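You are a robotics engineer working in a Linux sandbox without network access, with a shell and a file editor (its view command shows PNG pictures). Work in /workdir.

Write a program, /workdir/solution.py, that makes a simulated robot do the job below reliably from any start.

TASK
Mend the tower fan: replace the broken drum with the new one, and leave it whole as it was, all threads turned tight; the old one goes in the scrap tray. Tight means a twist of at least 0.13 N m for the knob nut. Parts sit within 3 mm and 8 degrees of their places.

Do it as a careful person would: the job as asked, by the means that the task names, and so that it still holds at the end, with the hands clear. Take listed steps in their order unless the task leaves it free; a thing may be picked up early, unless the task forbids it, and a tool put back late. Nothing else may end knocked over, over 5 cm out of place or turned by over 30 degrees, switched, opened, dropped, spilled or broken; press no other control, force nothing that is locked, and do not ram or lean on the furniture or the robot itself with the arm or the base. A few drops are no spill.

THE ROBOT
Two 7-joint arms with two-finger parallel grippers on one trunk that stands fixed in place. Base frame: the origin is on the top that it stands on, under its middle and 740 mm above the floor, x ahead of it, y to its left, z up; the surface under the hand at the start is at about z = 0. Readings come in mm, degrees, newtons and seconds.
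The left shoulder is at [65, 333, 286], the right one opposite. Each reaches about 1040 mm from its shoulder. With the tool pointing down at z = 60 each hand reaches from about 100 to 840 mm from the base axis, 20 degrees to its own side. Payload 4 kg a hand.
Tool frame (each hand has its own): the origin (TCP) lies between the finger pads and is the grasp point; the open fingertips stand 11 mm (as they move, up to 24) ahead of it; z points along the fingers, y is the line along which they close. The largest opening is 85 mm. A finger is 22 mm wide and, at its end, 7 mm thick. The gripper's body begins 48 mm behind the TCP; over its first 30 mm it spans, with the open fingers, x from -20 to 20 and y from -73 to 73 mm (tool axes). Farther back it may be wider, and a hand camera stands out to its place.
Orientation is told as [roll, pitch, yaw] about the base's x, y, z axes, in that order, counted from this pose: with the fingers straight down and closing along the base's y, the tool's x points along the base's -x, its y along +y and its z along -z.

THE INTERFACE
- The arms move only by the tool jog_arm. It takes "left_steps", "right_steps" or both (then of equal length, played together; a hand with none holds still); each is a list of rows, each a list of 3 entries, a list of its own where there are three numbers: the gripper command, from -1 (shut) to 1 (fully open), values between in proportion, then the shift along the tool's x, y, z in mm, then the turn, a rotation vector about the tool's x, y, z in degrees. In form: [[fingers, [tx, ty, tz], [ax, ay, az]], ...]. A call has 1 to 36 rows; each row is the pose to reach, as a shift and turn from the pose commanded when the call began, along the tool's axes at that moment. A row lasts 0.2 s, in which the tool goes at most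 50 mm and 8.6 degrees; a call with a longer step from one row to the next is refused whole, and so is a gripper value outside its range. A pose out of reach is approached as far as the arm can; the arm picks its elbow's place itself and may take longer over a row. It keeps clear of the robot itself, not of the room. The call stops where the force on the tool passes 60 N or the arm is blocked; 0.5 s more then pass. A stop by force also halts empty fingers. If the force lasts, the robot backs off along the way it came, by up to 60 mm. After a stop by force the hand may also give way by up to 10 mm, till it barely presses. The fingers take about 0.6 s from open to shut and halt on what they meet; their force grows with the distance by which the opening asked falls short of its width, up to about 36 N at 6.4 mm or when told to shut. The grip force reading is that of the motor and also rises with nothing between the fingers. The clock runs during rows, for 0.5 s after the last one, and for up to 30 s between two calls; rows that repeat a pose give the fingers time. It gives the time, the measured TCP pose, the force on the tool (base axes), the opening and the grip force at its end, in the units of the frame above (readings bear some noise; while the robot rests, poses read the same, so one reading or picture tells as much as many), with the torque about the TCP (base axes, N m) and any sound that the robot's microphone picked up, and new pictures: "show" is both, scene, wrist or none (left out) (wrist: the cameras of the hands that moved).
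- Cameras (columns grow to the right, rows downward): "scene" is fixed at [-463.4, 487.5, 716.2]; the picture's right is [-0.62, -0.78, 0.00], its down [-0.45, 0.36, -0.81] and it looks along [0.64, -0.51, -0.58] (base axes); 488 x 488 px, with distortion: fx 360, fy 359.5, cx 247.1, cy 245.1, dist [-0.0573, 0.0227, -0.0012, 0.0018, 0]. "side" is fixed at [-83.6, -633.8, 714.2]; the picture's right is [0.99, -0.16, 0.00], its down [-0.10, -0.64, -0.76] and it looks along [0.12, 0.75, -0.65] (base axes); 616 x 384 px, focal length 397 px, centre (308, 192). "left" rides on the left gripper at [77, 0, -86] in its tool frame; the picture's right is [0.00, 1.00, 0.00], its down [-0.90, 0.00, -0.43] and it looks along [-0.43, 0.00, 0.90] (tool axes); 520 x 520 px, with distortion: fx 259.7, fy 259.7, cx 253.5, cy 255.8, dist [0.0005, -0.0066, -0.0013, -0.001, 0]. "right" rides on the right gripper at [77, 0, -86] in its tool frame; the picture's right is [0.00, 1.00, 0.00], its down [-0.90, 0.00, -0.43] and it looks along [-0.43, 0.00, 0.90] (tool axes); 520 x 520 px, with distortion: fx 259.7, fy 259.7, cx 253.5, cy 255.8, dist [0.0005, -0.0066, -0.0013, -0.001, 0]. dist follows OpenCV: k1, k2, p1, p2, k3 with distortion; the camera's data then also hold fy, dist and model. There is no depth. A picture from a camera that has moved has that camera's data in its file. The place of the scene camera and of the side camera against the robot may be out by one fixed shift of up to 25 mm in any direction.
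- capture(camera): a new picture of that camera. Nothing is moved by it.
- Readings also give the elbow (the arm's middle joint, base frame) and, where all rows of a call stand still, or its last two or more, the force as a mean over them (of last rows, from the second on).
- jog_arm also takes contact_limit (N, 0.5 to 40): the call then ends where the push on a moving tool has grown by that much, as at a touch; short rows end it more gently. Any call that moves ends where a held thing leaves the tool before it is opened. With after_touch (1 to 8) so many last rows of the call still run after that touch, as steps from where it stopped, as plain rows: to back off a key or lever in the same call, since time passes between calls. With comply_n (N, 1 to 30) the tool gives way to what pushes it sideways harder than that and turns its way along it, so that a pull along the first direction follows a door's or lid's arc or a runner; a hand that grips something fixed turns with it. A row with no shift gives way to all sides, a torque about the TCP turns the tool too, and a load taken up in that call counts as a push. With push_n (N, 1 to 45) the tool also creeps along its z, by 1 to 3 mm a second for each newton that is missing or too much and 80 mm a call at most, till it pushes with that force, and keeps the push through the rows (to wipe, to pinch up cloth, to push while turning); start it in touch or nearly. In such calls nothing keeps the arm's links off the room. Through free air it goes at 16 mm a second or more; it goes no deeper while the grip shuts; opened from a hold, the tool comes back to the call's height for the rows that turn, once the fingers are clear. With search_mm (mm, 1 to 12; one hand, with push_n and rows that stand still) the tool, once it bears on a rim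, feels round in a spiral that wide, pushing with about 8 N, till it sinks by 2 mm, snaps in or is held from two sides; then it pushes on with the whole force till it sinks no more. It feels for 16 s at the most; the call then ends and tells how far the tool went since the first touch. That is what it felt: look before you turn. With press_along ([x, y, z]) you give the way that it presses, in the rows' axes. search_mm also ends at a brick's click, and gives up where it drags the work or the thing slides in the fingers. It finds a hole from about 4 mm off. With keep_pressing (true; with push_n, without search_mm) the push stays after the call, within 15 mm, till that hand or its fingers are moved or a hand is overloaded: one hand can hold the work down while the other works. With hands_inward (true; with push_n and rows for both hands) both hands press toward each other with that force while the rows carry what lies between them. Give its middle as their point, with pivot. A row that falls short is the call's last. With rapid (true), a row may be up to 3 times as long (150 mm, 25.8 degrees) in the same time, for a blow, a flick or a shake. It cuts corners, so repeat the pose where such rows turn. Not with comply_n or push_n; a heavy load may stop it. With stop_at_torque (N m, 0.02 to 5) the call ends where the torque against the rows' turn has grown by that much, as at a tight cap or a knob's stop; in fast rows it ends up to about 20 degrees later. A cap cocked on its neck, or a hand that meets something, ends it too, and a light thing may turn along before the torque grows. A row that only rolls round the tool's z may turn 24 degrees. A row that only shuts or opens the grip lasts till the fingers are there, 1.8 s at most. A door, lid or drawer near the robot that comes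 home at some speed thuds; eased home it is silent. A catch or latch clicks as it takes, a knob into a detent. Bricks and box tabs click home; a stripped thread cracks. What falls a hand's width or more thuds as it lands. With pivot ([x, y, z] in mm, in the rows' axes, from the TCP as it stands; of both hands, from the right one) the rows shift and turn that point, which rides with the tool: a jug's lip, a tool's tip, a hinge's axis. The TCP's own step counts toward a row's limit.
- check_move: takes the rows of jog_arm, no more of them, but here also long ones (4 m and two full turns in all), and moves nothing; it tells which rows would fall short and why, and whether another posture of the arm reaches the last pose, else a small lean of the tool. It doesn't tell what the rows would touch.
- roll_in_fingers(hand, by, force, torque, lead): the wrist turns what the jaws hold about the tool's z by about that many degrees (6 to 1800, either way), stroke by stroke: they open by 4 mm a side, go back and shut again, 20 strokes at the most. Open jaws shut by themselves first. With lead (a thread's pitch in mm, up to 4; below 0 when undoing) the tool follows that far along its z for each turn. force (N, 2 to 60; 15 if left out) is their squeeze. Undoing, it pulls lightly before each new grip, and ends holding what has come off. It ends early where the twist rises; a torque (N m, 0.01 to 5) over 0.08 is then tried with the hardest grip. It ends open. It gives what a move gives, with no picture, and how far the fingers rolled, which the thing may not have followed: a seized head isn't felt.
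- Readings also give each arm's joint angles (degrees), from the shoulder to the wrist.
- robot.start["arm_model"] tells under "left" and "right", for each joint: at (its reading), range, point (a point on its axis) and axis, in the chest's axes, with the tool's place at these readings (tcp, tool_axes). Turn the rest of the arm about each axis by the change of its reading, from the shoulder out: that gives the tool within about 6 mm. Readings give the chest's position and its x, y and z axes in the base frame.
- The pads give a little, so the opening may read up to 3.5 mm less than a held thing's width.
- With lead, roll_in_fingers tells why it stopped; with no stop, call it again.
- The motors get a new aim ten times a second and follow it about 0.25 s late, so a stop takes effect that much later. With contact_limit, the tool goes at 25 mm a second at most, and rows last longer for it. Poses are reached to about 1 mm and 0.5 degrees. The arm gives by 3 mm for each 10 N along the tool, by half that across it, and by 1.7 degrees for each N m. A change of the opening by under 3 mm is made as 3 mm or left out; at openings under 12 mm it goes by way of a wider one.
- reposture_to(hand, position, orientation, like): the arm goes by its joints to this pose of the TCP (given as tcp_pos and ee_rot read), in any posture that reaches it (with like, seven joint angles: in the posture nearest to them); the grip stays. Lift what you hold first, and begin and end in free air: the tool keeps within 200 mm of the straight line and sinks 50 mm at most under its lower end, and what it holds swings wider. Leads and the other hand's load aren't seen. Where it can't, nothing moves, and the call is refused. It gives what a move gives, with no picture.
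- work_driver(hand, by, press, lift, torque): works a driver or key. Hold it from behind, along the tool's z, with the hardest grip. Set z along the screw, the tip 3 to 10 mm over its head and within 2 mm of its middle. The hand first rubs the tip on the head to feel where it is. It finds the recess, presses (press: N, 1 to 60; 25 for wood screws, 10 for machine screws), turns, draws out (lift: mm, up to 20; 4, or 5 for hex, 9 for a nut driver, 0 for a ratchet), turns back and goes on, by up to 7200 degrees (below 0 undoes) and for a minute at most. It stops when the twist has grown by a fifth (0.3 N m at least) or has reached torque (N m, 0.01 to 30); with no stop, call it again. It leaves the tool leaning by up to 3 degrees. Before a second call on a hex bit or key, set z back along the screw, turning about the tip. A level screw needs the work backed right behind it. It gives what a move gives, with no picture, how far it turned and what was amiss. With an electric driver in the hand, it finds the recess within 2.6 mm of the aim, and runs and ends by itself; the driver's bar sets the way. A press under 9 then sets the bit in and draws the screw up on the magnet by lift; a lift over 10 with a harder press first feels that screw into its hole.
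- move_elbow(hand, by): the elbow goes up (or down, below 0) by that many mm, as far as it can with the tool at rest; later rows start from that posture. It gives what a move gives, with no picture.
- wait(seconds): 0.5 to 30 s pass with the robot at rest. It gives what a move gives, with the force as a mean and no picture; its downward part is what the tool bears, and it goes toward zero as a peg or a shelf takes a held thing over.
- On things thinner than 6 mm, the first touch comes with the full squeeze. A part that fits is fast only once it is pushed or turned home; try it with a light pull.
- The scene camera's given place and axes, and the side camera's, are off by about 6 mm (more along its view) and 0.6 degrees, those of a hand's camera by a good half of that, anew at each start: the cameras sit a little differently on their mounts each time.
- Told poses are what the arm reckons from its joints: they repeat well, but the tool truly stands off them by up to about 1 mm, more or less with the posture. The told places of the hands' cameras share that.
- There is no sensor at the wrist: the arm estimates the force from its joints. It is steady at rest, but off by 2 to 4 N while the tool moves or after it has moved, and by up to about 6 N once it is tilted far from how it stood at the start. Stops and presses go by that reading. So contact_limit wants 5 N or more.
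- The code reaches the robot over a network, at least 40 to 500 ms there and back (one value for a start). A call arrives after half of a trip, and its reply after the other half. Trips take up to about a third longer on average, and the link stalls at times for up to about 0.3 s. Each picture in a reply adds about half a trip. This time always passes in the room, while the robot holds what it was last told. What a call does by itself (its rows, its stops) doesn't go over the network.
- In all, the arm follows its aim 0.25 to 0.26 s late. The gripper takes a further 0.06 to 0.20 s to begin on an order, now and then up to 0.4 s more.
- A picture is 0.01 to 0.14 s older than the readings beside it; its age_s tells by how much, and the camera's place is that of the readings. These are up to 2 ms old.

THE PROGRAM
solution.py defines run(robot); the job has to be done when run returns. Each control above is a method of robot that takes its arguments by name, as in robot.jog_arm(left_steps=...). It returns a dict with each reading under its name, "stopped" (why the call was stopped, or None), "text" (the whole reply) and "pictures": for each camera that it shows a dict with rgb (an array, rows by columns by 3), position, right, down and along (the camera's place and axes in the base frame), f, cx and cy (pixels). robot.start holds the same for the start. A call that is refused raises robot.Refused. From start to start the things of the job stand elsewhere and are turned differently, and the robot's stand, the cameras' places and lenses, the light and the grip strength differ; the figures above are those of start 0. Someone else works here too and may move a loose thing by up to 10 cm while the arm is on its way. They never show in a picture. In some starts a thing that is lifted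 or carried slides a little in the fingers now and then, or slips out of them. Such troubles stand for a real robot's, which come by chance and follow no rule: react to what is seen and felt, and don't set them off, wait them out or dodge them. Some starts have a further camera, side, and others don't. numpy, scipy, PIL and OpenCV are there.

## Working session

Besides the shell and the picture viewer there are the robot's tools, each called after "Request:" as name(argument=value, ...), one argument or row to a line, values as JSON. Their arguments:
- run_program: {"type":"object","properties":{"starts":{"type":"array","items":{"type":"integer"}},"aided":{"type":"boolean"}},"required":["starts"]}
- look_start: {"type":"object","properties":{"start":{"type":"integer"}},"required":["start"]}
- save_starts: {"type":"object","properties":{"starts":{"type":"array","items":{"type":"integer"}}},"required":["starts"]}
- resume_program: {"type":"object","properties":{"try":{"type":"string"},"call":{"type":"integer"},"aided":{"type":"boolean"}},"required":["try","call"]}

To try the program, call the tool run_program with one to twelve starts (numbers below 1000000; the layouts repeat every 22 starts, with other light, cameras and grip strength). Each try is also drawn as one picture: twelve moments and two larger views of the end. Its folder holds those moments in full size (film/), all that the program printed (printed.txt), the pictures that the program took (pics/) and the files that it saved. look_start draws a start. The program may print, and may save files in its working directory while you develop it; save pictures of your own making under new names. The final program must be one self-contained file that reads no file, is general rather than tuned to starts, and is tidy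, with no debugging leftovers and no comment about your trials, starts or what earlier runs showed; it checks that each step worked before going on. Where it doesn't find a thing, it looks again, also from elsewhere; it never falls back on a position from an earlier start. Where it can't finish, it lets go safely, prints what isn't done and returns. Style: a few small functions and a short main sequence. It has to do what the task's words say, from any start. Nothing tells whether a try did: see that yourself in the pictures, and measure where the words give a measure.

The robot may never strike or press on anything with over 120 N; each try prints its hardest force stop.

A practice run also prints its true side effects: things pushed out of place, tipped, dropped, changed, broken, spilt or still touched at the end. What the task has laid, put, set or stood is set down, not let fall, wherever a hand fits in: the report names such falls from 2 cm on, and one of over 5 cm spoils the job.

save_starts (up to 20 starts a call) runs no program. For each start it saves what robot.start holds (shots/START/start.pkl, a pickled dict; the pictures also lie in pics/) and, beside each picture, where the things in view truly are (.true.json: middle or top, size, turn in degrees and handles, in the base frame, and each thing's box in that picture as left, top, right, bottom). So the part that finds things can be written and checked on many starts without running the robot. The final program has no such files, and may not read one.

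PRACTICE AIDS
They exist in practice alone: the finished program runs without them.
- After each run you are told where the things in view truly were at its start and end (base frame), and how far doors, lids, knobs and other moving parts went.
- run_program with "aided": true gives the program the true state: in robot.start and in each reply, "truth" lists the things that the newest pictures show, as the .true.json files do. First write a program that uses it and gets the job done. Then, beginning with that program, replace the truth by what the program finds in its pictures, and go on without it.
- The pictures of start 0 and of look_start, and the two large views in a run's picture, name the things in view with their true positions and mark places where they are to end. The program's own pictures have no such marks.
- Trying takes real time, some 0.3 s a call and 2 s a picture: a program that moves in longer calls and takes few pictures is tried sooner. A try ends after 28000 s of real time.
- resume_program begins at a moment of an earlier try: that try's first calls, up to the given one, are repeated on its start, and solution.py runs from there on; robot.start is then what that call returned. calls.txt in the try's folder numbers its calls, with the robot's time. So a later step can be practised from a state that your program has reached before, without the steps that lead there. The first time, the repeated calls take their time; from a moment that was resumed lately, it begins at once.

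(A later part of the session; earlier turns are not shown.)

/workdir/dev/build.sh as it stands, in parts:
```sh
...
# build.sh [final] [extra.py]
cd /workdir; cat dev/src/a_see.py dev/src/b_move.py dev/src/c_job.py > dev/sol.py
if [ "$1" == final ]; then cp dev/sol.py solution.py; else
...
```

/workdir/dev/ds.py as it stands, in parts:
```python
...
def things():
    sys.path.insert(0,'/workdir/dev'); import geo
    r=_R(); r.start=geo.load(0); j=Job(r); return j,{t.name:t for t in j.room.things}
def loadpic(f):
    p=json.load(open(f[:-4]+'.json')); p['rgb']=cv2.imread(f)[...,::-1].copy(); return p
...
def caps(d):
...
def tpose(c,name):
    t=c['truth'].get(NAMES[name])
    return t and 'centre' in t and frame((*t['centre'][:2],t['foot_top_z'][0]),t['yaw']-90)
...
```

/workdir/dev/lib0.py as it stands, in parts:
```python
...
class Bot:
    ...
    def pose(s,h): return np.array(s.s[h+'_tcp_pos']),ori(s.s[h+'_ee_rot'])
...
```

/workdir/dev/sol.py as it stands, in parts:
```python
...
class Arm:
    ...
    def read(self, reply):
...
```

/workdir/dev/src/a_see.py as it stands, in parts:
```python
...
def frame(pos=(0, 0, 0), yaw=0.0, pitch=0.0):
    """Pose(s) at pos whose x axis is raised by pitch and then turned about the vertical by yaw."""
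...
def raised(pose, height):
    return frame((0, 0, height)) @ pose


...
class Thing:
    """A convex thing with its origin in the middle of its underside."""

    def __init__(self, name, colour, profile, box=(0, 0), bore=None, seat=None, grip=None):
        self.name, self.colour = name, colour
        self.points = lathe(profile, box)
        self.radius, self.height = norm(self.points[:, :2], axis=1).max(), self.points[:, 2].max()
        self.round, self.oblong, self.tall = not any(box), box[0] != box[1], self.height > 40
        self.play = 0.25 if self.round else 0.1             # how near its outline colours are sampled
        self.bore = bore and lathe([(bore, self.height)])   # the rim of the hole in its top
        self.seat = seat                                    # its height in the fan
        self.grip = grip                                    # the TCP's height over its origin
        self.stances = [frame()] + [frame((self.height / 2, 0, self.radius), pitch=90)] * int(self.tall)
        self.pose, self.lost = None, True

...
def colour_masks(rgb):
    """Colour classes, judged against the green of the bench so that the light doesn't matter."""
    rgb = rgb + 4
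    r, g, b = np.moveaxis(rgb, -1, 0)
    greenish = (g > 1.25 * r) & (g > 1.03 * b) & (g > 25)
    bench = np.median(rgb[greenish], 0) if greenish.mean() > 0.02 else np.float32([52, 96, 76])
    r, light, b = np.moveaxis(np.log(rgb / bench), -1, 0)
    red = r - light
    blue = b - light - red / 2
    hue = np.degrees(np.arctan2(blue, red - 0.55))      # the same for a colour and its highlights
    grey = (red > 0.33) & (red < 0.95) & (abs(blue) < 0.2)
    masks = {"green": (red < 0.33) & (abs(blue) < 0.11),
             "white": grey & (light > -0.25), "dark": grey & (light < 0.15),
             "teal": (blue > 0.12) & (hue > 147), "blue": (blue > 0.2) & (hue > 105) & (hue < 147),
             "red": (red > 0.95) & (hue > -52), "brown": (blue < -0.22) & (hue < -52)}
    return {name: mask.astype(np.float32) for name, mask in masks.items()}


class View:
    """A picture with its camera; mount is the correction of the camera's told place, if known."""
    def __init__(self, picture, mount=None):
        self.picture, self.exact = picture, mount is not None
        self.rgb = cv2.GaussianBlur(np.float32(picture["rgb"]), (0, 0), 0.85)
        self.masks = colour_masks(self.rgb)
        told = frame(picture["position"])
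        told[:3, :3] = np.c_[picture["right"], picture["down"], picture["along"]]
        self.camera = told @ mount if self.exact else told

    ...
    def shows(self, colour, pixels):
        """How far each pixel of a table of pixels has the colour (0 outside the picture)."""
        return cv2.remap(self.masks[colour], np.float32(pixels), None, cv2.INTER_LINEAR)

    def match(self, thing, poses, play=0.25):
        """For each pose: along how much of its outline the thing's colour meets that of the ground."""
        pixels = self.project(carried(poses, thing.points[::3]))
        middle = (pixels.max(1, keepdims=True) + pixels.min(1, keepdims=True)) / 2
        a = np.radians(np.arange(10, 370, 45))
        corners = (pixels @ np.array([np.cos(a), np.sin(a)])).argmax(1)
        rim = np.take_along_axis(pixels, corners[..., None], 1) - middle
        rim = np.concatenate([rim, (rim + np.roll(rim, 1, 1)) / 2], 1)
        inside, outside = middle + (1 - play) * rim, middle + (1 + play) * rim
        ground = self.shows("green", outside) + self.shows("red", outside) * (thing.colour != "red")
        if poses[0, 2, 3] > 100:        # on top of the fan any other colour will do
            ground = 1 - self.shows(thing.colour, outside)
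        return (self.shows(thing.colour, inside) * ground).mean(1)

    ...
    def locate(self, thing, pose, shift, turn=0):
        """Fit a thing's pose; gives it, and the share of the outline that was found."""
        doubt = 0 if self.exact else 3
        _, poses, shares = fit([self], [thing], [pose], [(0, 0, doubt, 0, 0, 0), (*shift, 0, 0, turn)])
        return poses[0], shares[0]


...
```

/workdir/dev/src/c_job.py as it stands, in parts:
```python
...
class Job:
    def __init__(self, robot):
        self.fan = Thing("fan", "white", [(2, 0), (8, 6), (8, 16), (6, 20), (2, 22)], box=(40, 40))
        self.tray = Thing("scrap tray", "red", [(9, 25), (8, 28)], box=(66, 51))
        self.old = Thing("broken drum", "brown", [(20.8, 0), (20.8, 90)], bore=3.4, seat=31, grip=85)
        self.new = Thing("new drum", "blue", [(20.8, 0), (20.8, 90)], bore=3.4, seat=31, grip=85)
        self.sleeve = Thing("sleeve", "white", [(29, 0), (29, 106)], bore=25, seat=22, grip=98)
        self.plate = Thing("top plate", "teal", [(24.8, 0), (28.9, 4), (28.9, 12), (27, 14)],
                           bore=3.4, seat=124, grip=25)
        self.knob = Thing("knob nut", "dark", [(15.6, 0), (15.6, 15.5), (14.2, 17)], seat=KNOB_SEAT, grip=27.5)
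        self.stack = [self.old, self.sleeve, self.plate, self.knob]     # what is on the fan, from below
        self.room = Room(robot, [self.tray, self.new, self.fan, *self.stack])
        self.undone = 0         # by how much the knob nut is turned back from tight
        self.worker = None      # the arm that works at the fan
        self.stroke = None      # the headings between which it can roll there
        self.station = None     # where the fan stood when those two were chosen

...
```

```bash
cd /workdir && cat dev/t21.py && cat dev/t20.py && cat dev/wrap.py && ls runs | tail -5
```

```text
# tracked sight with a wrong prior (thing was moved by d): does it end at the truth or lost?
exec(open('/workdir/dev/ds.py').read())
import multiprocessing as mp; cv2.setNumThreads(1)
def one(d):
    j,T=things(); out=[]; C={c['n']:c for c in caps(d)}; rng=np.random.default_rng(1)
    for l in open(d+'/log.txt'):
        m=re.search(r'#(\d+) = sight (.*) True (\[.*?\]) y(\S+) t0',l)
        if not m or (m[2]=='fan' and rng.random()<.7): continue
        c=C[int(m[1])]; t=T[m[2]]; P={k:tpose(c,k) for k in T}; P={k:p for k,p in P.items() if p is not None and p is not False}
        j.stack=[T[k] for k in('broken drum','new drum','sleeve','top plate','knob nut') if k in P and 'fan' in P and apart(P[k],P['fan'])<4 and abs(P[k][2,3]-T[k].seat)<8]
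        v=View(loadpic(c['file']),c['mount'] if c['cal'] else None); g=frame(vec(m[3]),float(m[4]))
        if g[2,3]>1: continue
        for r in (rng.uniform(12,35),rng.uniform(35,100)):
            a=rng.uniform(0,6.3); t.pose=frame((r*np.cos(a),r*np.sin(a),0))@g; t.lost=False
            ok=j.sight(t,v,t.pose[:3,3]); out.append((t.name,r,'lost' if not ok else 'ok' if apart(t.pose,g)<4 and not t.lies() else 'WRONG %.0f'%apart(t.pose,g),d[-2:]+'#'+m[1]))
    return out
with mp.Pool(2) as Pl: O=sum(Pl.map(one,sorted(sum([glob.glob('runs/%s_start*'%a) for a in sys.argv[1:]],[]))),[])
for n in NAMES:
    v=[o for o in O if o[0]==n]
    print(n,len(v),'ok',sum(o[2]=='ok' for o in v),[(round(o[1]),o[2],o[3]) for o in v if o[2]!='ok'][:8])
exec(open('/workdir/dev/ds.py').read())
j,T=things(); ims=[]; ms=[]
for s,n,name in eval(sys.argv[1]):
    c=[c for c in caps(glob.glob('runs/%s_start%d'%(sys.argv[2],s))[0]) if c['n']==n][0]; t=T[name]; P=tpose(c,name)
    if name=='scrap tray': P=frame((*P[:2,3],0),c['truth']['scrap tray']['yaw'])
    ims.append(overlay(c,[(t,P)])); v=View(loadpic(c['file']),c['mount'])
    im=np.uint8(255*np.dstack([v.masks[t.colour],.5*v.masks['green']+v.masks[t.colour],v.masks[t.colour]+.6*v.masks['dark']*(t.colour!='dark')]).clip(0,1))
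    px=v.project(carried(P,t.points)); m=(px.max(0)+px.min(0))/2; h=int(np.ptp(px,axis=0).max()*.7)
    ms.append(cv2.resize(cv2.getRectSubPix(im,(2*h,2*h),tuple(map(float,m))),(400,400),interpolation=cv2.INTER_NEAREST))
cv2.imwrite('pics/m.png',cv2.resize(np.vstack([np.hstack(ims),np.hstack(ms)]),None,fx=.7,fy=.7,interpolation=cv2.INTER_AREA))


# ======== development wrapper (not part of the final program) ========
import time as _time, json as _json, traceback as _tb, pickle as _pk
_LOG=open('log.txt','w'); _T={'t':0,'n':0,'truth':{},'cpu':0}
_NAMES={'fan':'tower fan foot','scrap tray':'scrap tray','broken drum':'broken drum','new drum':'drum','sleeve':'louvre sleeve','top plate':'top plate','knob nut':'knob nut'}
def _log(*a): print('%6.1f #%d'%(_T['t'],_T['n']),*a,file=_LOG,flush=True)
def _r(v,n=1): return np.round(np.asarray(v,float),n).tolist()
def _p(P): return None if P is None else '%s y%.1f t%.1f'%(_r(P[:3,3]),bearing(P[:3,0]),np.degrees(np.arccos(min(1,abs(P[2,2])))))
def _tr(t):
    x=_T['truth'].get(_NAMES[t.name])
    return '' if not x else 'TRUE %s z%s y%s t%s'%(x['centre'][:2],x['foot_top_z'][0],x['yaw'],x['tilt'])
class _Proxy:
    def __init__(s,r): s._r=r; s.start=r.start; s.Refused=r.Refused; _T['truth'].update({t['name']:t for t in r.start.get('truth',[]) if 'centre' in t})
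    def __getattr__(s,n):
        f=getattr(s._r,n)
        def g(**k):
            r=f(**k); _T['n']+=1; _T['t']=r.get('time',_T['t'])
            if n=='capture':
                _T['truth'].update({t['name']:t for t in r.get('truth',[]) if 'centre' in t}); _log('   capture',k['camera'])
                if 'truth' in r: _json.dump(r['truth'],open('truth_%03d.json'%_T['n'],'w'))
            elif n=='check_move':
                if 'short' in r['text']: _log('   CHECK',r['text'][:260])
            else:
                h=k.get('hand') or ('left' if 'left_steps' in k else 'right'); rows=k.get(h+'_steps',[])
                ex=[l for l in r['text'].split('\n') if not l.startswith(('left_','right_','time','chest','left joints','right joints','stopped'))]
                _log('  ',n[:4],h[0],len(rows),{a:b for a,b in k.items() if a[-5:]!='steps' and a not in('show','hand')} or '',(_r(rows[-1][1]),_r(rows[-1][2],0)) if rows else '','->',r[h+'_tcp_pos'],r[h+'_ee_rot'],'F',r[h+'_force'],'Tz',r[h+'_wrist_torque'][2],'w',r[h+'_width'],'q',np.round(r[h+'_joint angles']).astype(int).tolist(),'STOP '+r['stopped'][:110] if r['stopped'] else '',ex or '')
            return r
        return g
def _wrap(cls,name,after=None):
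    f=getattr(cls,name)
    def g(s,*a,**k):
        if not after: _log('>',name,*[getattr(x,'name',getattr(x,'__name__','')) for x in a])
        t=_time.process_time()
        try: r=f(s,*a,**k)
        except Trouble as e: (getattr(e,'seen',0) or _log('! TROUBLE in',name,e)); e.seen=1; raise
        if after: _log('=',name,after(s,a,r),'cpu %.1f'%(_time.process_time()-t))
        return r
    setattr(cls,name,g)
_fit=fit
def fit(views,things,poses,*a,**k):
    r=_fit(views,things,poses,*a,**k); _log('   fit',[(t.name,_p(p),round(float(c),2)) for t,p,c in zip(things,*r[1:])],'' if views[0].exact else 'dz%.1f'%r[0][2,3]); return r
for _n in _STEPS: 
    for _c in(Job,Room):
        if hasattr(_c,_n): _wrap(_c,_n)
_wrap(Job,'sight',lambda s,a,r:'%s %s %s %s'%(a[0].name,bool(r),_p(a[0].pose),_tr(a[0])))
_wrap(Job,'weigh',lambda s,a,r:'%s %.2f'%(a[0].name,r[0]))
_wrap(Job,'holds',lambda s,a,r:'%s undone %.0f'%(r,s.undone))
_wrap(Job,'comes_off',lambda s,a,r:'%s undone %.0f'%(r,s.undone))
_wrap(Job,'lower',lambda s,a,r:'%s %.1f'%(a[0].held.name,r))
for _m in('hold','watch_slide'): _wrap(Job,_m,lambda s,a,r:'%s %s inhand %s %s'%(a[0].held.name,_p(a[0].pose@a[0].in_hand),_p(a[0].in_hand),_tr(a[0].held)))
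_wrap(Job,'plan',lambda s,a,r:'%s cost %.1f %s %s'%(a[0].name,r[0],r[1] and r[1].name,_p(r[2])))
_wrap(Job,'choose_worker',lambda s,a,r:'%s %s'%(s.worker.name,_r(s.stroke)))
_wrap(Job,'calibrate',lambda s,a,r:'%s %s %s %s'%(_r(s.worker.mount[:3,3]),_r(Rotation.from_matrix(s.worker.mount[:3,:3]).as_rotvec(degrees=True),2),_p(s.fan.pose),_tr(s.fan)))
_wrap(Room,'route',lambda s,a,r:'%s %d rows to %s cost %s z %s'%(a[0].name,len(r),_r(a[0].polar(a[1]),0),_r(s.cost(a[0],r[::-3][::-1],a[0].width,en_route=True)),np.round(r[::-3,2,3][::-1]).astype(int).tolist()))
_run=run
def run(robot):
    t=_time.time()
    try: _run(_Proxy(robot))
    except Exception: _log(_tb.format_exc()); print(_tb.format_exc()[-300:])
    _log('END real %.0f cpu %.0f'%(_time.time()-t,_time.process_time()))
024_start2
024_start3
024_start6
024_start7
024_start8
```

```bash
cd /workdir && time python3 dev/t21.py 023 2>&1 | tail -10; cat dev/ds.py; cat dev/t19.py
```

```text
fan 90 ok 89 [(86, 'lost', '66#180')]
scrap tray 72 ok 66 [(32, 'WRONG 5', '66#159'), (74, 'WRONG 5', '66#159'), (74, 'lost', '71#159'), (33, 'WRONG 5', '73#424'), (89, 'WRONG 5', '74#389'), (12, 'WRONG 4', '76#343')]
broken drum 36 ok 36 []
new drum 52 ok 52 []
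sleeve 48 ok 41 [(16, 'lost', '71#128'), (91, 'lost', '71#187'), (27, 'lost', '72#160'), (90, 'lost', '72#160'), (16, 'lost', '74#175'), (29, 'lost', '74#216'), (45, 'lost', '74#216')]
top plate 52 ok 52 []
knob nut 50 ok 48 [(17, 'WRONG 6', '72#100'), (17, 'WRONG 6', '75#92')]
# dataset of captures from aided dev runs
import sys,re,ast,json,glob,os,pickle
exec(open('/workdir/dev/sol.py').read()); np.set_printoptions(precision=2,suppress=True,linewidth=200)
NAMES={'fan':'tower fan foot','scrap tray':'scrap tray','broken drum':'broken drum','new drum':'drum','sleeve':'louvre sleeve','top plate':'top plate','knob nut':'knob nut'}
class _R: pass
def things():
    sys.path.insert(0,'/workdir/dev'); import geo
    r=_R(); r.start=geo.load(0); j=Job(r); return j,{t.name:t for t in j.room.things}
def loadpic(f):
    p=json.load(open(f[:-4]+'.json')); p['rgb']=cv2.imread(f)[...,::-1].copy(); return p
def vec(s): return np.array(ast.literal_eval(s[s.index('['):s.index(']')+1]))
def caps(d):
    pics=[f for f in sorted(glob.glob(d+'/pics/*.png'),key=lambda f:int(os.path.basename(f).split('_')[0])) if not os.path.basename(f).startswith('000')]
    out=[]; pose={}; mount={'left':None,'right':None}; w=None; cal={}
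    for l in open(d+'/log.txt'):
        m=re.search(r' (jog_|move|wait) ([lr]) .*?-> (\[.*?\]) (\[.*?\])',l)
        if m: pose[m[2]]=nudge(np.r_[vec(m[3]),Rotation.from_euler('xyz',vec(m[4]),degrees=True).as_rotvec(degrees=True)])@tool((0,0,0),180)
        if '= choose_worker' in l: w=l.split('choose_worker ')[1].split()[0]
        if '= calibrate' in l:
            a=re.findall(r'\[.*?\]',l); mount[w]=nudge(np.r_[vec(a[0]),vec(a[1])]); cal[w]=True
        if '   capture' in l:
            cam=l.split()[-1]; n=int(l.split()[1][1:]); tf=d+'/truth_%03d.json'%n
            out.append(dict(run=d,n=n,cam=cam,file=pics[len(out)],pose=pose.get(cam[0]),mount=mount.get(cam),cal=cam in cal,truth={t['name']:t for t in json.load(open(tf))} if os.path.exists(tf) else {},held=None,sights=[]))
        if '= measure_in_hand' in l:
            out[-1]['held']=l.split('measure_in_hand ')[1].split(' [')[0]; out[-1]['est']=vec(l[l.index('inhand'):])
        if '= sight' in l: out[-1]['sights'].append(re.search(r'sight (.*) (True|False)',l).groups())
    return out
def tpose(c,name):
    t=c['truth'].get(NAMES[name])
    return t and 'centre' in t and frame((*t['centre'][:2],t['foot_top_z'][0]),t['yaw']-90)
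def overlay(c,items,box=None,k=3):
    v=View(loadpic(c['file']),c['mount']); im=cv2.resize(v.picture['rgb'][...,::-1],None,fx=k,fy=k,interpolation=cv2.INTER_CUBIC); im=np.uint8(255*(im/255.)**.7)
    for (t,P),col in zip(items,[(0,0,255),(0,255,255),(255,0,255)]):
        for pts in (t.points,t.bore):
            if pts is not None:
                px=(v.project(carried(P,pts))+.5)*k-.5; cv2.polylines(im,[cv2.convexHull(np.int32(px*16))],True,col,1,cv2.LINE_AA,4)
    px=v.project(carried(items[0][1],items[0][0].points))*k; m=(px.max(0)+px.min(0))/2; h=box or int(np.ptp(px,axis=0).max()*.7)
    im=cv2.resize(cv2.getRectSubPix(im,(2*h,2*h),tuple(map(float,m))),(400,400),interpolation=cv2.INTER_AREA); cv2.putText(im,'%s#%d'%(c['run'][5:],c['n']),(3,14),0,.5,(0,255,255)); return im
def sheet(ims,cols=4,f='pics/m.png'):
    ims=list(ims)
    while len(ims)%cols: ims.append(ims[0]*0)
    cv2.imwrite(f,np.vstack([np.hstack(ims[i:i+cols]) for i in range(0,len(ims),cols)]))
# scores of the tracked sights
exec(open('/workdir/dev/ds.py').read())
import multiprocessing as mp; cv2.setNumThreads(1)
def one(d):
    j,T=things(); out=[]; C={c['n']:c for c in caps(d)}
    for l in open(d+'/log.txt'):
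        m=re.search(r'#(\d+) = sight (.*) True (\[.*?\]) y(\S+) t0',l)
        if not m: continue
        c=C[int(m[1])]; t=T[m[2]]; P={k:tpose(c,k) for k in T}; P={k:p for k,p in P.items() if p is not None and p is not False}
        j.stack=[T[k] for k in('broken drum','new drum','sleeve','top plate','knob nut') if k in P and 'fan' in P and apart(P[k],P['fan'])<4 and abs(P[k][2,3]-T[k].seat)<8]
        v=View(loadpic(c['file']),c['mount'] if c['cal'] else None); g=frame(vec(m[3]),float(m[4]))
        pose,share=v.locate(t,g,(8,8,0),6*(not t.round)); out.append((t.name,share,share*j.likeness(t,v,pose[None],t.play)[0],d[-2:]+'#'+m[1]))
    return out
with mp.Pool(2) as Pl: O=sum(Pl.map(one,sorted(sum([glob.glob('runs/%s_start*'%a) for a in sys.argv[1:]],[]))),[])
for n in NAMES:
    v=[o for o in O if o[0]==n]
    print(n,len(v),'share',[('%.2f'%o[1],o[3]) for o in sorted(v,key=lambda o:o[1])[:4]],'score',[('%.2f'%o[2],o[3]) for o in sorted(v,key=lambda o:o[2])[:5]])
real	2m47.442s
user	3m56.960s
sys	0m30.457s
```

```bash
cd /workdir && python3 dev/t20.py "[(71,128,'sleeve'),(71,187,'sleeve'),(72,160,'sleeve'),(74,175,'sleeve'),(74,216,'sleeve')]" 023
```

```text
(no output)
```

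View /workdir/pics/m.png

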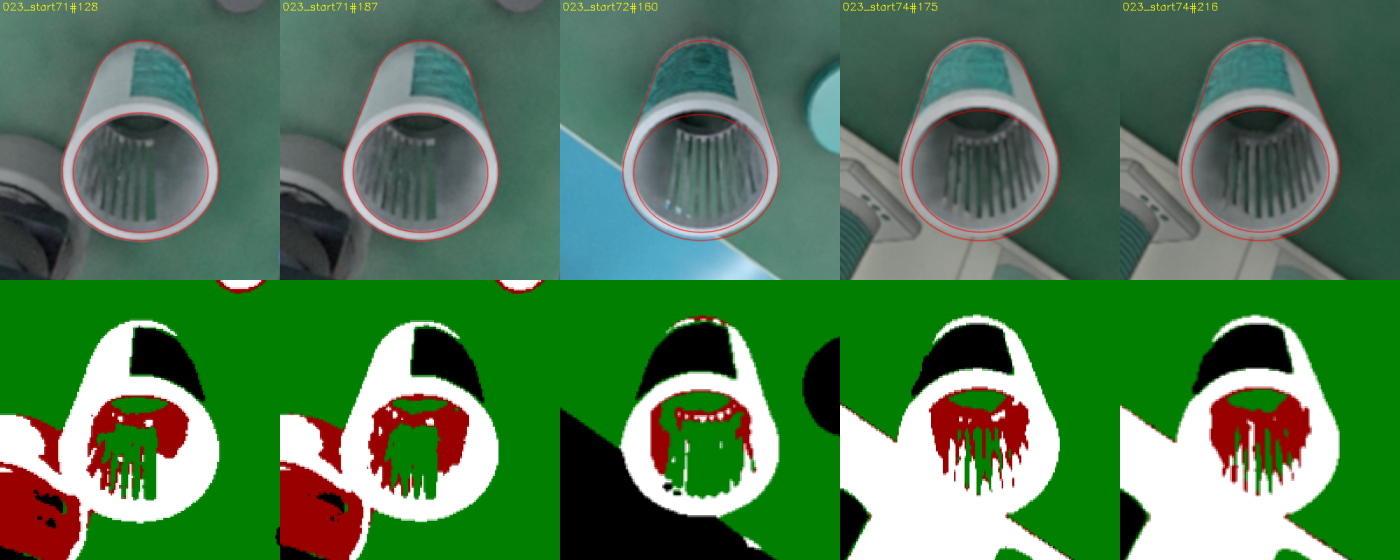

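```bash
cd /workdir && cp -r dev/src dev/src_024 && python3 - <<'E'
import re
p='dev/src/a_see.py'; s=open(p).read()
s=s.replace('''             "red": (red > 0.95) & (hue > -52), "brown": (blue < -0.22) & (hue < -52)}
''','''             "red": (red > 0.95) & (hue > -52), "brown": (blue < -0.22) & (hue < -52)}
    masks["grey and teal"] = grey | masks["teal"]
''')
open(p,'w').write(s)
p='dev/src/c_job.py'; s=open(p).read()
s=s.replace('Thing("sleeve", "white"','Thing("sleeve", "grey and teal"')
open(p,'w').write(s)
E
dev/build.sh; sed "s/if not m or (m\[2\]=='fan' and rng.random()<.7): continue/if not m or m[2]!='sleeve': continue/" dev/t21.py > dev/t21s.py; time python3 dev/t21s.py 023 019 2>&1 | grep sleeve; python3 dev/t19.py 023 | grep sleeve
```

```text
1189 dev/sol.py
sleeve 94 ok 94 []
sleeve 24 share [('0.89', '70#141'), ('0.89', '73#174'), ('0.90', '76#138'), ('0.92', '67#203')] score [('0.54', '72#210'), ('0.61', '72#160'), ('0.62', '71#187'), ('0.66', '74#216'), ('0.67', '74#175')]
real	0m48.220s
user	1m24.716s
sys	0m4.527s
```

```bash
cd /workdir && cat > dev/t22.py <<'E'
# in-hand fit of the sleeve with two masks
exec(open('/workdir/dev/ds.py').read())
j,T=things(); t=T['sleeve']; E={'white':[], 'grey and teal':[]}
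for d in sorted(sum([glob.glob('runs/%s_start*'%a) for a in sys.argv[1:]],[])):
    C={c['n']:c for c in caps(d)}
    for l in open(d+'/log.txt'):
        m=re.search(r'#(\d+) = (hold|watch_slide) sleeve',l)
        if not m: continue
        c=C[int(m[1])]; P=tpose(c,'sleeve')
        if P is None or P is False or not c['cal']: continue
        v=View(loadpic(c['file']),c['mount'])
        for k in E:
            t.colour=k; pose,share=v.locate(t,frame((1,-1,1))@P,(3,3,4) if m[2]=='hold' else (0,0,5)) if m[2]=='hold' else v.locate(t,raised(P,2),(0,0,5))
            E[k].append((m[2]=='hold',*(pose[:3,3]-P[:3,3]),share))
for k,e in E.items():
    e=np.array(e)
    for h in (1,0):
        x=e[e[:,0]==h]; print(k,h,len(x),'xy rms %.2f max %.2f'%(np.sqrt((x[:,1:3]**2).sum(1).mean()),norm(x[:,1:3],axis=1).max()),'z mean %.2f sd %.2f'%(x[:,3].mean(),x[:,3].std()),'share min %.2f'%x[:,4].min())
E
python3 dev/t22.py 023
```

```text
white 1 24 xy rms 0.99 max 2.14 z mean -0.58 sd 0.45 share min 0.43
white 0 25 xy rms 0.00 max 0.00 z mean -0.65 sd 0.64 share min 0.29
grey and teal 1 24 xy rms 1.76 max 7.19 z mean -0.90 sd 1.31 share min 0.53
grey and teal 0 25 xy rms 0.00 max 0.00 z mean -0.65 sd 0.64 share min 0.32
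```

```bash
cd /workdir && time dev/fk 13 14 2>&1 | tail -12
```

```text
13 FAIL t3 cpu2 lifts 0 {} ~~~~~~~~~~~~~^^^^^^^^^^^^^^^ |   File "solution.py", line 1209, in g |     r=f(**k); _T['n']+=1; _T['t']=r.get('time',_T['t']) |   File "/workdir/dev/fake.py", line 123, in capture |     for q,cc in((pts,col[c]),(bore,tuple(int(x*.5) for x in col[c]))): |                      ~~~^^^ | KeyError: 'grey and teal' |  | 
14 FAIL t4 cpu2 lifts 0 {} ~~~~~~~~~~~~~^^^^^^^^^^^^^^^ |   File "solution.py", line 1209, in g |     r=f(**k); _T['n']+=1; _T['t']=r.get('time',_T['t']) |   File "/workdir/dev/fake.py", line 123, in capture |     for q,cc in((pts,col[c]),(bore,tuple(int(x*.5) for x in col[c]))): |                      ~~~^^^ | KeyError: 'grey and teal' |  | 
real	0m3.924s
user	0m4.629s
sys	0m1.747s
```

```bash
cd /workdir && python3 - <<'E'
p='dev/src/a_see.py'; s=open(p).read()
s=s.replace('''    def __init__(self, name, colour, profile, box=(0, 0), bore=None, seat=None, grip=None):
        self.name, self.colour = name, colour
''','''    def __init__(self, name, colour, profile, box=(0, 0), bore=None, seat=None, grip=None, body=None):
        self.name, self.colour, self.body = name, colour, body or colour    # of its edges, and of all of it
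''')
s=s.replace("return (self.shows(thing.colour, inside) * ground).mean(1)","return (self.shows(thing.body, inside) * ground).mean(1)")
open(p,'w').write(s)
p='dev/src/c_job.py'; s=open(p).read()
s=s.replace('Thing("sleeve", "grey and teal", [(29, 0), (29, 106)], bore=25, seat=22, grip=98)','Thing("sleeve", "white", [(29, 0), (29, 106)], bore=25, seat=22, grip=98, body="grey and teal")')
open(p,'w').write(s)
E
dev/build.sh; python3 dev/t21s.py 023 019 2>&1 | grep sleeve; python3 dev/t19.py 023 | grep sleeve; time dev/fk 13 14 2>&1 | tail -12
```

```text
1189 dev/sol.py
sleeve 94 ok 94 []
sleeve 24 share [('0.78', '72#160'), ('0.80', '70#141'), ('0.80', '71#128'), ('0.82', '71#187')] score [('0.47', '72#210'), ('0.51', '72#160'), ('0.54', '71#187'), ('0.57', '71#128'), ('0.57', '69#223')]
13 OK t468 cpu72 lifts 9 {'fall': (25, '#213')} 
14 OK t464 cpu70 lifts 9 {'edge': (-29, '#6'), 'fall': (25, '#211')} 
real	1m13.738s
user	2m9.127s
sys	0m9.984s
```

Request:
run_program(
  starts=[78,79,80,81,82,83,84,85,86,87,88,89],
  aided=true,
)

```text
start 78: the program ran to its end; ended at 683 s after 393 calls; force stops 0; side effects: none; picture: runs/025_start78/film.png
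truly, at the start (base frame, mm): tower fan foot middle [202.0, 230.0, 74.0], turned -88.0 degrees; drum middle [91.0, 241.0, 45.0], turned -2.0 degrees; louvre sleeve middle [202.0, 230.0, 75.0], turned -88.0 degrees; top plate middle [202.0, 230.0, 131.0], turned -88.0 degrees; knob nut middle [202.0, 230.0, 147.0], turned -88.0 degrees; broken drum middle [202.0, 230.0, 76.0], turned -88.0 degrees; scrap tray top [181.0, -162.0, 4.0], turned -87.0 degrees; tower fan leaflet middle [464.0, 139.0, 133.0], turned -83.0 degrees
truly, at the end (base frame, mm): tower fan foot middle [199.0, 232.0, 74.0], turned -85.0 degrees; drum middle [199.0, 233.0, 76.0], turned -7.0 degrees; louvre sleeve middle [199.0, 232.0, 75.0], turned -87.0 degrees; top plate middle [199.0, 233.0, 131.0], turned -71.0 degrees; knob nut middle [199.0, 232.0, 147.0], turned -126.0 degrees; broken drum middle [194.0, -138.0, 49.0], turned -158.0 degrees; scrap tray top [181.0, -162.0, 4.0], turned -87.0 degrees; scrap tray middle [181.0, -162.0, 14.0], turned -87.0 degrees

start 79: the program ran to its end; ended at 653 s after 374 calls; force stops 0; side effects: none; picture: runs/025_start79/film.png
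truly, at the start (base frame, mm): tower fan foot middle [321.0, -248.0, 74.0], turned -28.0 degrees; drum middle [187.0, -312.0, 45.0], turned 82.0 degrees; louvre sleeve middle [321.0, -248.0, 75.0], turned -28.0 degrees; top plate middle [321.0, -248.0, 131.0], turned -28.0 degrees; knob nut middle [321.0, -248.0, 147.0], turned -28.0 degrees; broken drum middle [321.0, -248.0, 76.0], turned -28.0 degrees; scrap tray top [260.0, -516.0, 4.0], turned -142.0 degrees; tower fan leaflet middle [520.0, -195.0, 133.0], turned -89.0 degrees; blower drum carton middle [500.0, -720.0, 55.0], turned -88.0 degrees; scrap tray middle [260.0, -516.0, 14.0], turned -142.0 degrees
truly, at the end (base frame, mm): tower fan foot middle [323.0, -251.0, 74.0], turned -18.0 degrees; drum middle [324.0, -251.0, 76.0], turned 105.0 degrees; louvre sleeve middle [323.0, -251.0, 75.0], turned -19.0 degrees; top plate middle [323.0, -250.0, 131.0], turned -49.0 degrees; knob nut middle [323.0, -251.0, 147.0], turned -22.0 degrees; broken drum middle [260.0, -519.0, 49.0], turned -133.0 degrees; scrap tray top [260.0, -516.0, 4.0], turned -142.0 degrees; tower fan leaflet middle [520.0, -195.0, 133.0], turned -89.0 degrees

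start 80: the program ran to its end; ended at 653 s after 318 calls; force stops 0; side effects: none; picture: runs/025_start80/film.png
truly, at the start (base frame, mm): tower fan foot middle [218.0, -180.0, 74.0], turned -155.0 degrees; drum middle [184.0, -336.0, 45.0], turned -39.0 degrees; louvre sleeve middle [218.0, -180.0, 75.0], turned -155.0 degrees; top plate middle [218.0, -180.0, 131.0], turned -155.0 degrees; knob nut middle [218.0, -180.0, 147.0], turned -155.0 degrees; broken drum middle [218.0, -180.0, 76.0], turned -155.0 degrees; scrap tray top [146.0, -603.0, 4.0], turned -61.0 degrees; tower fan leaflet middle [420.0, -341.0, 133.0], turned -87.0 degrees; blower drum carton middle [500.0, -720.0, 55.0], turned -88.0 degrees
truly, at the end (base frame, mm): tower fan foot middle [220.0, -181.0, 74.0], turned -152.0 degrees; drum middle [220.0, -182.0, 76.0], turned -30.0 degrees; louvre sleeve middle [219.0, -181.0, 75.0], turned -151.0 degrees; top plate middle [220.0, -181.0, 131.0], turned -121.0 degrees; knob nut middle [220.0, -181.0, 147.0], turned -139.0 degrees; broken drum middle [145.0, -603.0, 49.0], turned 105.0 degrees; scrap tray top [146.0, -603.0, 4.0], turned -61.0 degrees; scrap tray middle [146.0, -603.0, 14.0], turned -61.0 degrees; tower fan leaflet middle [420.0, -341.0, 133.0], turned -87.0 degrees

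start 81: the program ran to its end; ended at 670 s after 326 calls; force stops 0; side effects: none; picture: runs/025_start81/film.png
truly, at the start (base frame, mm): tower fan foot middle [231.0, 73.0, 74.0], turned -95.0 degrees; drum middle [86.0, 120.0, 45.0], turned 171.0 degrees; louvre sleeve middle [231.0, 73.0, 75.0], turned -95.0 degrees; top plate middle [231.0, 73.0, 131.0], turned -95.0 degrees; knob nut middle [231.0, 73.0, 147.0], turned -95.0 degrees; broken drum middle [231.0, 73.0, 76.0], turned -95.0 degrees; scrap tray top [50.0, -163.0, 4.0], turned -84.0 degrees; tower fan leaflet middle [414.0, 306.0, 133.0], turned -90.0 degrees; blower drum carton middle [450.0, -270.0, 55.0], turned -88.0 degrees
truly, at the end (base frame, mm): tower fan foot middle [230.0, 74.0, 74.0], turned -95.0 degrees; drum middle [230.0, 74.0, 76.0], turned 156.0 degrees; louvre sleeve middle [230.0, 75.0, 75.0], turned -98.0 degrees; top plate middle [230.0, 74.0, 131.0], turned -96.0 degrees; knob nut middle [230.0, 74.0, 147.0], turned -88.0 degrees; broken drum middle [48.0, -163.0, 49.0], turned -123.0 degrees; scrap tray top [50.0, -163.0, 4.0], turned -84.0 degrees; tower fan leaflet middle [414.0, 306.0, 133.0], turned -90.0 degrees; blower drum carton middle [450.0, -270.0, 55.0], turned -88.0 degrees; scrap tray middle [50.0, -163.0, 14.0], turned -84.0 degrees

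start 82: the program ran to its end; ended at 606 s after 306 calls; force stops 0; side effects: none; picture: runs/025_start82/film.png
truly, at the start (base frame, mm): tower fan foot middle [214.0, 76.0, 74.0], turned -106.0 degrees; drum middle [95.0, 201.0, 45.0], turned -176.0 degrees; louvre sleeve middle [214.0, 76.0, 75.0], turned -106.0 degrees; top plate middle [214.0, 76.0, 131.0], turned -106.0 degrees; knob nut middle [214.0, 76.0, 147.0], turned -106.0 degrees; broken drum middle [214.0, 76.0, 76.0], turned -106.0 degrees; scrap tray top [205.0, -119.0, 4.0], turned 133.0 degrees; tower fan leaflet middle [522.0, 94.0, 133.0], turned -89.0 degrees; scrap tray middle [205.0, -119.0, 14.0], turned 133.0 degrees
truly, at the end (base frame, mm): tower fan foot middle [212.0, 76.0, 74.0], turned -97.0 degrees; drum middle [213.0, 76.0, 76.0], turned 177.0 degrees; louvre sleeve middle [212.0, 76.0, 75.0], turned -97.0 degrees; top plate middle [212.0, 76.0, 131.0], turned -60.0 degrees; knob nut middle [212.0, 76.0, 147.0], turned -100.0 degrees; broken drum middle [204.0, -120.0, 49.0], turned -117.0 degrees; scrap tray top [205.0, -119.0, 4.0], turned 133.0 degrees; blower drum carton middle [500.0, -320.0, 55.0], turned -88.0 degrees; tower fan leaflet middle [522.0, 94.0, 133.0], turned -89.0 degrees; scrap tray middle [205.0, -119.0, 14.0], turned 133.0 degrees

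start 83: the program ran to its end; ended at 265 s after 98 calls; force stops 0; side effects: none; picture: runs/025_start83/film.png
truly, at the start (base frame, mm): tower fan foot middle [226.0, 71.0, 74.0], turned -96.0 degrees; drum middle [72.0, 221.0, 45.0], turned -9.0 degrees; louvre sleeve middle [226.0, 71.0, 75.0], turned -96.0 degrees; top plate middle [226.0, 71.0, 131.0], turned -96.0 degrees; knob nut middle [226.0, 71.0, 147.0], turned -96.0 degrees; broken drum middle [226.0, 71.0, 76.0], turned -96.0 degrees; scrap tray top [112.0, -158.0, 4.0], turned -61.0 degrees; tower fan leaflet middle [420.0, 230.0, 133.0], turned -97.0 degrees; blower drum carton middle [500.0, -320.0, 55.0], turned -88.0 degrees
truly, at the end (base frame, mm): tower fan foot middle [228.0, 73.0, 74.0], turned -91.0 degrees; drum middle [72.0, 221.0, 45.0], turned -9.0 degrees; louvre sleeve middle [228.0, 73.0, 75.0], turned -91.0 degrees; top plate middle [227.0, 73.0, 131.0], turned -24.0 degrees; knob nut middle [228.0, 73.0, 153.0], turned -60.0 degrees; broken drum middle [228.0, 74.0, 76.0], turned -92.0 degrees; scrap tray top [112.0, -158.0, 4.0], turned -61.0 degrees; tower fan leaflet middle [420.0, 230.0, 133.0], turned -97.0 degrees; scrap tray middle [112.0, -158.0, 14.0], turned -61.0 degrees
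Trouble: the left hand finds no way
Trouble: the left hand finds no way
Trouble: the left hand finds no way
Trouble: the left hand finds no way
Trouble: the left hand finds no way
Trouble: the left hand finds no way
Not done: take off the knob nut, take off the top plate, take off the sleeve, scrap the broken drum, put on the new drum, put back the sleeve, put back the top plate, screw the knob nut tight, check the scrap tray

start 84: the program ran to its end; ended at 713 s after 399 calls; force stops 0; side effects: none; picture: runs/025_start84/film.png
truly, at the start (base frame, mm): tower fan foot middle [121.0, 190.0, 74.0], turned -73.0 degrees; drum middle [237.0, -66.0, 45.0], turned -129.0 degrees; louvre sleeve middle [121.0, 190.0, 75.0], turned -73.0 degrees; top plate middle [121.0, 190.0, 131.0], turned -73.0 degrees; knob nut middle [121.0, 190.0, 147.0], turned -73.0 degrees; broken drum middle [121.0, 190.0, 76.0], turned -73.0 degrees; scrap tray top [66.0, -174.0, 4.0], turned -93.0 degrees; tower fan leaflet middle [488.0, 170.0, 133.0], turned -89.0 degrees
truly, at the end (base frame, mm): tower fan foot middle [122.0, 191.0, 74.0], turned -74.0 degrees; drum middle [121.0, 191.0, 76.0], turned -104.0 degrees; louvre sleeve middle [121.0, 191.0, 75.0], turned -74.0 degrees; top plate middle [121.0, 191.0, 131.0], turned -74.0 degrees; knob nut middle [122.0, 191.0, 147.0], turned 138.0 degrees; broken drum middle [67.0, -174.0, 49.0], turned -73.0 degrees; scrap tray top [66.0, -174.0, 4.0], turned -93.0 degrees; tower fan leaflet middle [488.0, 170.0, 133.0], turned -89.0 degrees; blower drum carton middle [500.0, -320.0, 55.0], turned -88.0 degrees; scrap tray middle [66.0, -174.0, 14.0], turned -93.0 degrees

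start 85: the program ran to its end; ended at 664 s after 318 calls; force stops 0; side effects: none; picture: runs/025_start85/film.png
truly, at the start (base frame, mm): tower fan foot middle [107.0, 136.0, 74.0], turned -80.0 degrees; drum middle [156.0, 35.0, 45.0], turned -92.0 degrees; louvre sleeve middle [107.0, 136.0, 75.0], turned -80.0 degrees; top plate middle [107.0, 136.0, 131.0], turned -80.0 degrees; knob nut middle [107.0, 136.0, 147.0], turned -80.0 degrees; scrap tray top [148.0, -104.0, 4.0], turned -73.0 degrees; tower fan leaflet middle [418.0, 215.0, 133.0], turned -102.0 degrees; scrap tray middle [148.0, -104.0, 14.0], turned -73.0 degrees
truly, at the end (base frame, mm): tower fan foot middle [108.0, 137.0, 74.0], turned -70.0 degrees; drum middle [108.0, 137.0, 76.0], turned -73.0 degrees; louvre sleeve middle [108.0, 136.0, 75.0], turned -70.0 degrees; top plate middle [107.0, 136.0, 131.0], turned -98.0 degrees; knob nut middle [108.0, 137.0, 147.0], turned -79.0 degrees; broken drum middle [148.0, -104.0, 49.0], turned -93.0 degrees; scrap tray top [148.0, -104.0, 4.0], turned -73.0 degrees; scrap tray middle [148.0, -104.0, 14.0], turned -73.0 degrees; blower drum carton middle [500.0, -320.0, 55.0], turned -88.0 degrees; tower fan leaflet middle [418.0, 215.0, 133.0], turned -102.0 degrees

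start 86: the program ran to its end; ended at 635 s after 394 calls; force stops 0; side effects: none; picture: runs/025_start86/film.png
truly, at the start (base frame, mm): tower fan foot middle [102.0, 169.0, 74.0], turned -20.0 degrees; drum middle [105.0, 34.0, 45.0], turned 14.0 degrees; louvre sleeve middle [102.0, 169.0, 75.0], turned -20.0 degrees; top plate middle [102.0, 169.0, 131.0], turned -20.0 degrees; knob nut middle [102.0, 169.0, 147.0], turned -20.0 degrees; scrap tray top [195.0, -202.0, 4.0], turned -112.0 degrees; tower fan leaflet middle [428.0, 209.0, 133.0], turned -102.0 degrees
truly, at the end (base frame, mm): tower fan foot middle [102.0, 168.0, 74.0], turned -14.0 degrees; drum middle [102.0, 167.0, 76.0], turned 20.0 degrees; louvre sleeve middle [103.0, 167.0, 75.0], turned -14.0 degrees; top plate middle [102.0, 167.0, 131.0], turned 106.0 degrees; knob nut middle [102.0, 168.0, 147.0], turned -152.0 degrees; broken drum middle [200.0, -204.0, 49.0], turned -63.0 degrees; scrap tray top [195.0, -202.0, 4.0], turned -112.0 degrees; scrap tray middle [195.0, -202.0, 14.0], turned -112.0 degrees; tower fan leaflet middle [428.0, 209.0, 133.0], turned -102.0 degrees

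start 87: the program ran to its end; ended at 755 s after 406 calls; force stops 0; side effects: none; picture: runs/025_start87/film.png
truly, at the start (base frame, mm): tower fan foot middle [149.0, 218.0, 74.0], turned -76.0 degrees; drum middle [307.0, 44.0, 45.0], turned -144.0 degrees; louvre sleeve middle [149.0, 218.0, 75.0], turned -76.0 degrees; top plate middle [149.0, 218.0, 131.0], turned -76.0 degrees; knob nut middle [149.0, 218.0, 147.0], turned -76.0 degrees; broken drum middle [149.0, 218.0, 76.0], turned -76.0 degrees; scrap tray top [66.0, -161.0, 4.0], turned -79.0 degrees; tower fan leaflet middle [426.0, 334.0, 133.0], turned -78.0 degrees; blower drum carton middle [450.0, -270.0, 55.0], turned -88.0 degrees
truly, at the end (base frame, mm): tower fan foot middle [150.0, 218.0, 74.0], turned -74.0 degrees; drum middle [151.0, 218.0, 76.0], turned -118.0 degrees; louvre sleeve middle [151.0, 218.0, 75.0], turned -75.0 degrees; top plate middle [150.0, 217.0, 131.0], turned -47.0 degrees; knob nut middle [150.0, 218.0, 147.0], turned 150.0 degrees; broken drum middle [64.0, -161.0, 49.0], turned -99.0 degrees; scrap tray top [66.0, -161.0, 4.0], turned -79.0 degrees; blower drum carton middle [450.0, -270.0, 55.0], turned -88.0 degrees; scrap tray middle [66.0, -161.0, 14.0], turned -79.0 degrees

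start 88: the program ran to its end; ended at 627 s after 332 calls; force stops 0; side effects: none; picture: runs/025_start88/film.png
truly, at the start (base frame, mm): tower fan foot middle [159.0, 67.0, 74.0], turned -62.0 degrees; drum middle [112.0, 232.0, 45.0], turned -49.0 degrees; louvre sleeve middle [159.0, 67.0, 75.0], turned -62.0 degrees; top plate middle [159.0, 67.0, 131.0], turned -62.0 degrees; knob nut middle [159.0, 67.0, 147.0], turned -62.0 degrees; broken drum middle [159.0, 67.0, 76.0], turned -62.0 degrees; scrap tray top [31.0, -187.0, 4.0], turned -79.0 degrees; tower fan leaflet middle [393.0, 262.0, 133.0], turned -74.0 degrees
truly, at the end (base frame, mm): tower fan foot middle [156.0, 68.0, 74.0], turned -61.0 degrees; drum middle [156.0, 69.0, 76.0], turned -61.0 degrees; louvre sleeve middle [156.0, 68.0, 75.0], turned -61.0 degrees; top plate middle [156.0, 68.0, 131.0], turned -60.0 degrees; knob nut middle [156.0, 68.0, 147.0], turned -62.0 degrees; broken drum middle [33.0, -184.0, 49.0], turned -179.0 degrees; scrap tray top [31.0, -187.0, 4.0], turned -79.0 degrees; tower fan leaflet middle [393.0, 262.0, 133.0], turned -74.0 degrees; blower drum carton middle [450.0, -320.0, 55.0], turned -88.0 degrees; scrap tray middle [31.0, -187.0, 14.0], turned -79.0 degrees

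start 89: the program ran to its end; ended at 585 s after 329 calls; force stops 0; side effects: none; picture: runs/025_start89/film.png
truly, at the start (base frame, mm): tower fan foot middle [254.0, 89.0, 74.0], turned -174.0 degrees; drum middle [217.0, -101.0, 45.0], turned -71.0 degrees; louvre sleeve middle [254.0, 89.0, 75.0], turned -174.0 degrees; top plate middle [254.0, 89.0, 131.0], turned -174.0 degrees; knob nut middle [254.0, 89.0, 147.0], turned -174.0 degrees; broken drum middle [254.0, 89.0, 76.0], turned -174.0 degrees; scrap tray top [74.0, -174.0, 4.0], turned -70.0 degrees; tower fan leaflet middle [487.0, 24.0, 133.0], turned -84.0 degrees
truly, at the end (base frame, mm): tower fan foot middle [254.0, 90.0, 74.0], turned -163.0 degrees; drum middle [254.0, 90.0, 76.0], turned -64.0 degrees; louvre sleeve middle [255.0, 89.0, 75.0], turned -162.0 degrees; top plate middle [254.0, 89.0, 131.0], turned -97.0 degrees; knob nut middle [254.0, 90.0, 147.0], turned -177.0 degrees; broken drum middle [77.0, -173.0, 49.0], turned 50.0 degrees; scrap tray top [74.0, -174.0, 4.0], turned -70.0 degrees; tower fan leaflet middle [487.0, 24.0, 133.0], turned -84.0 degrees
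```

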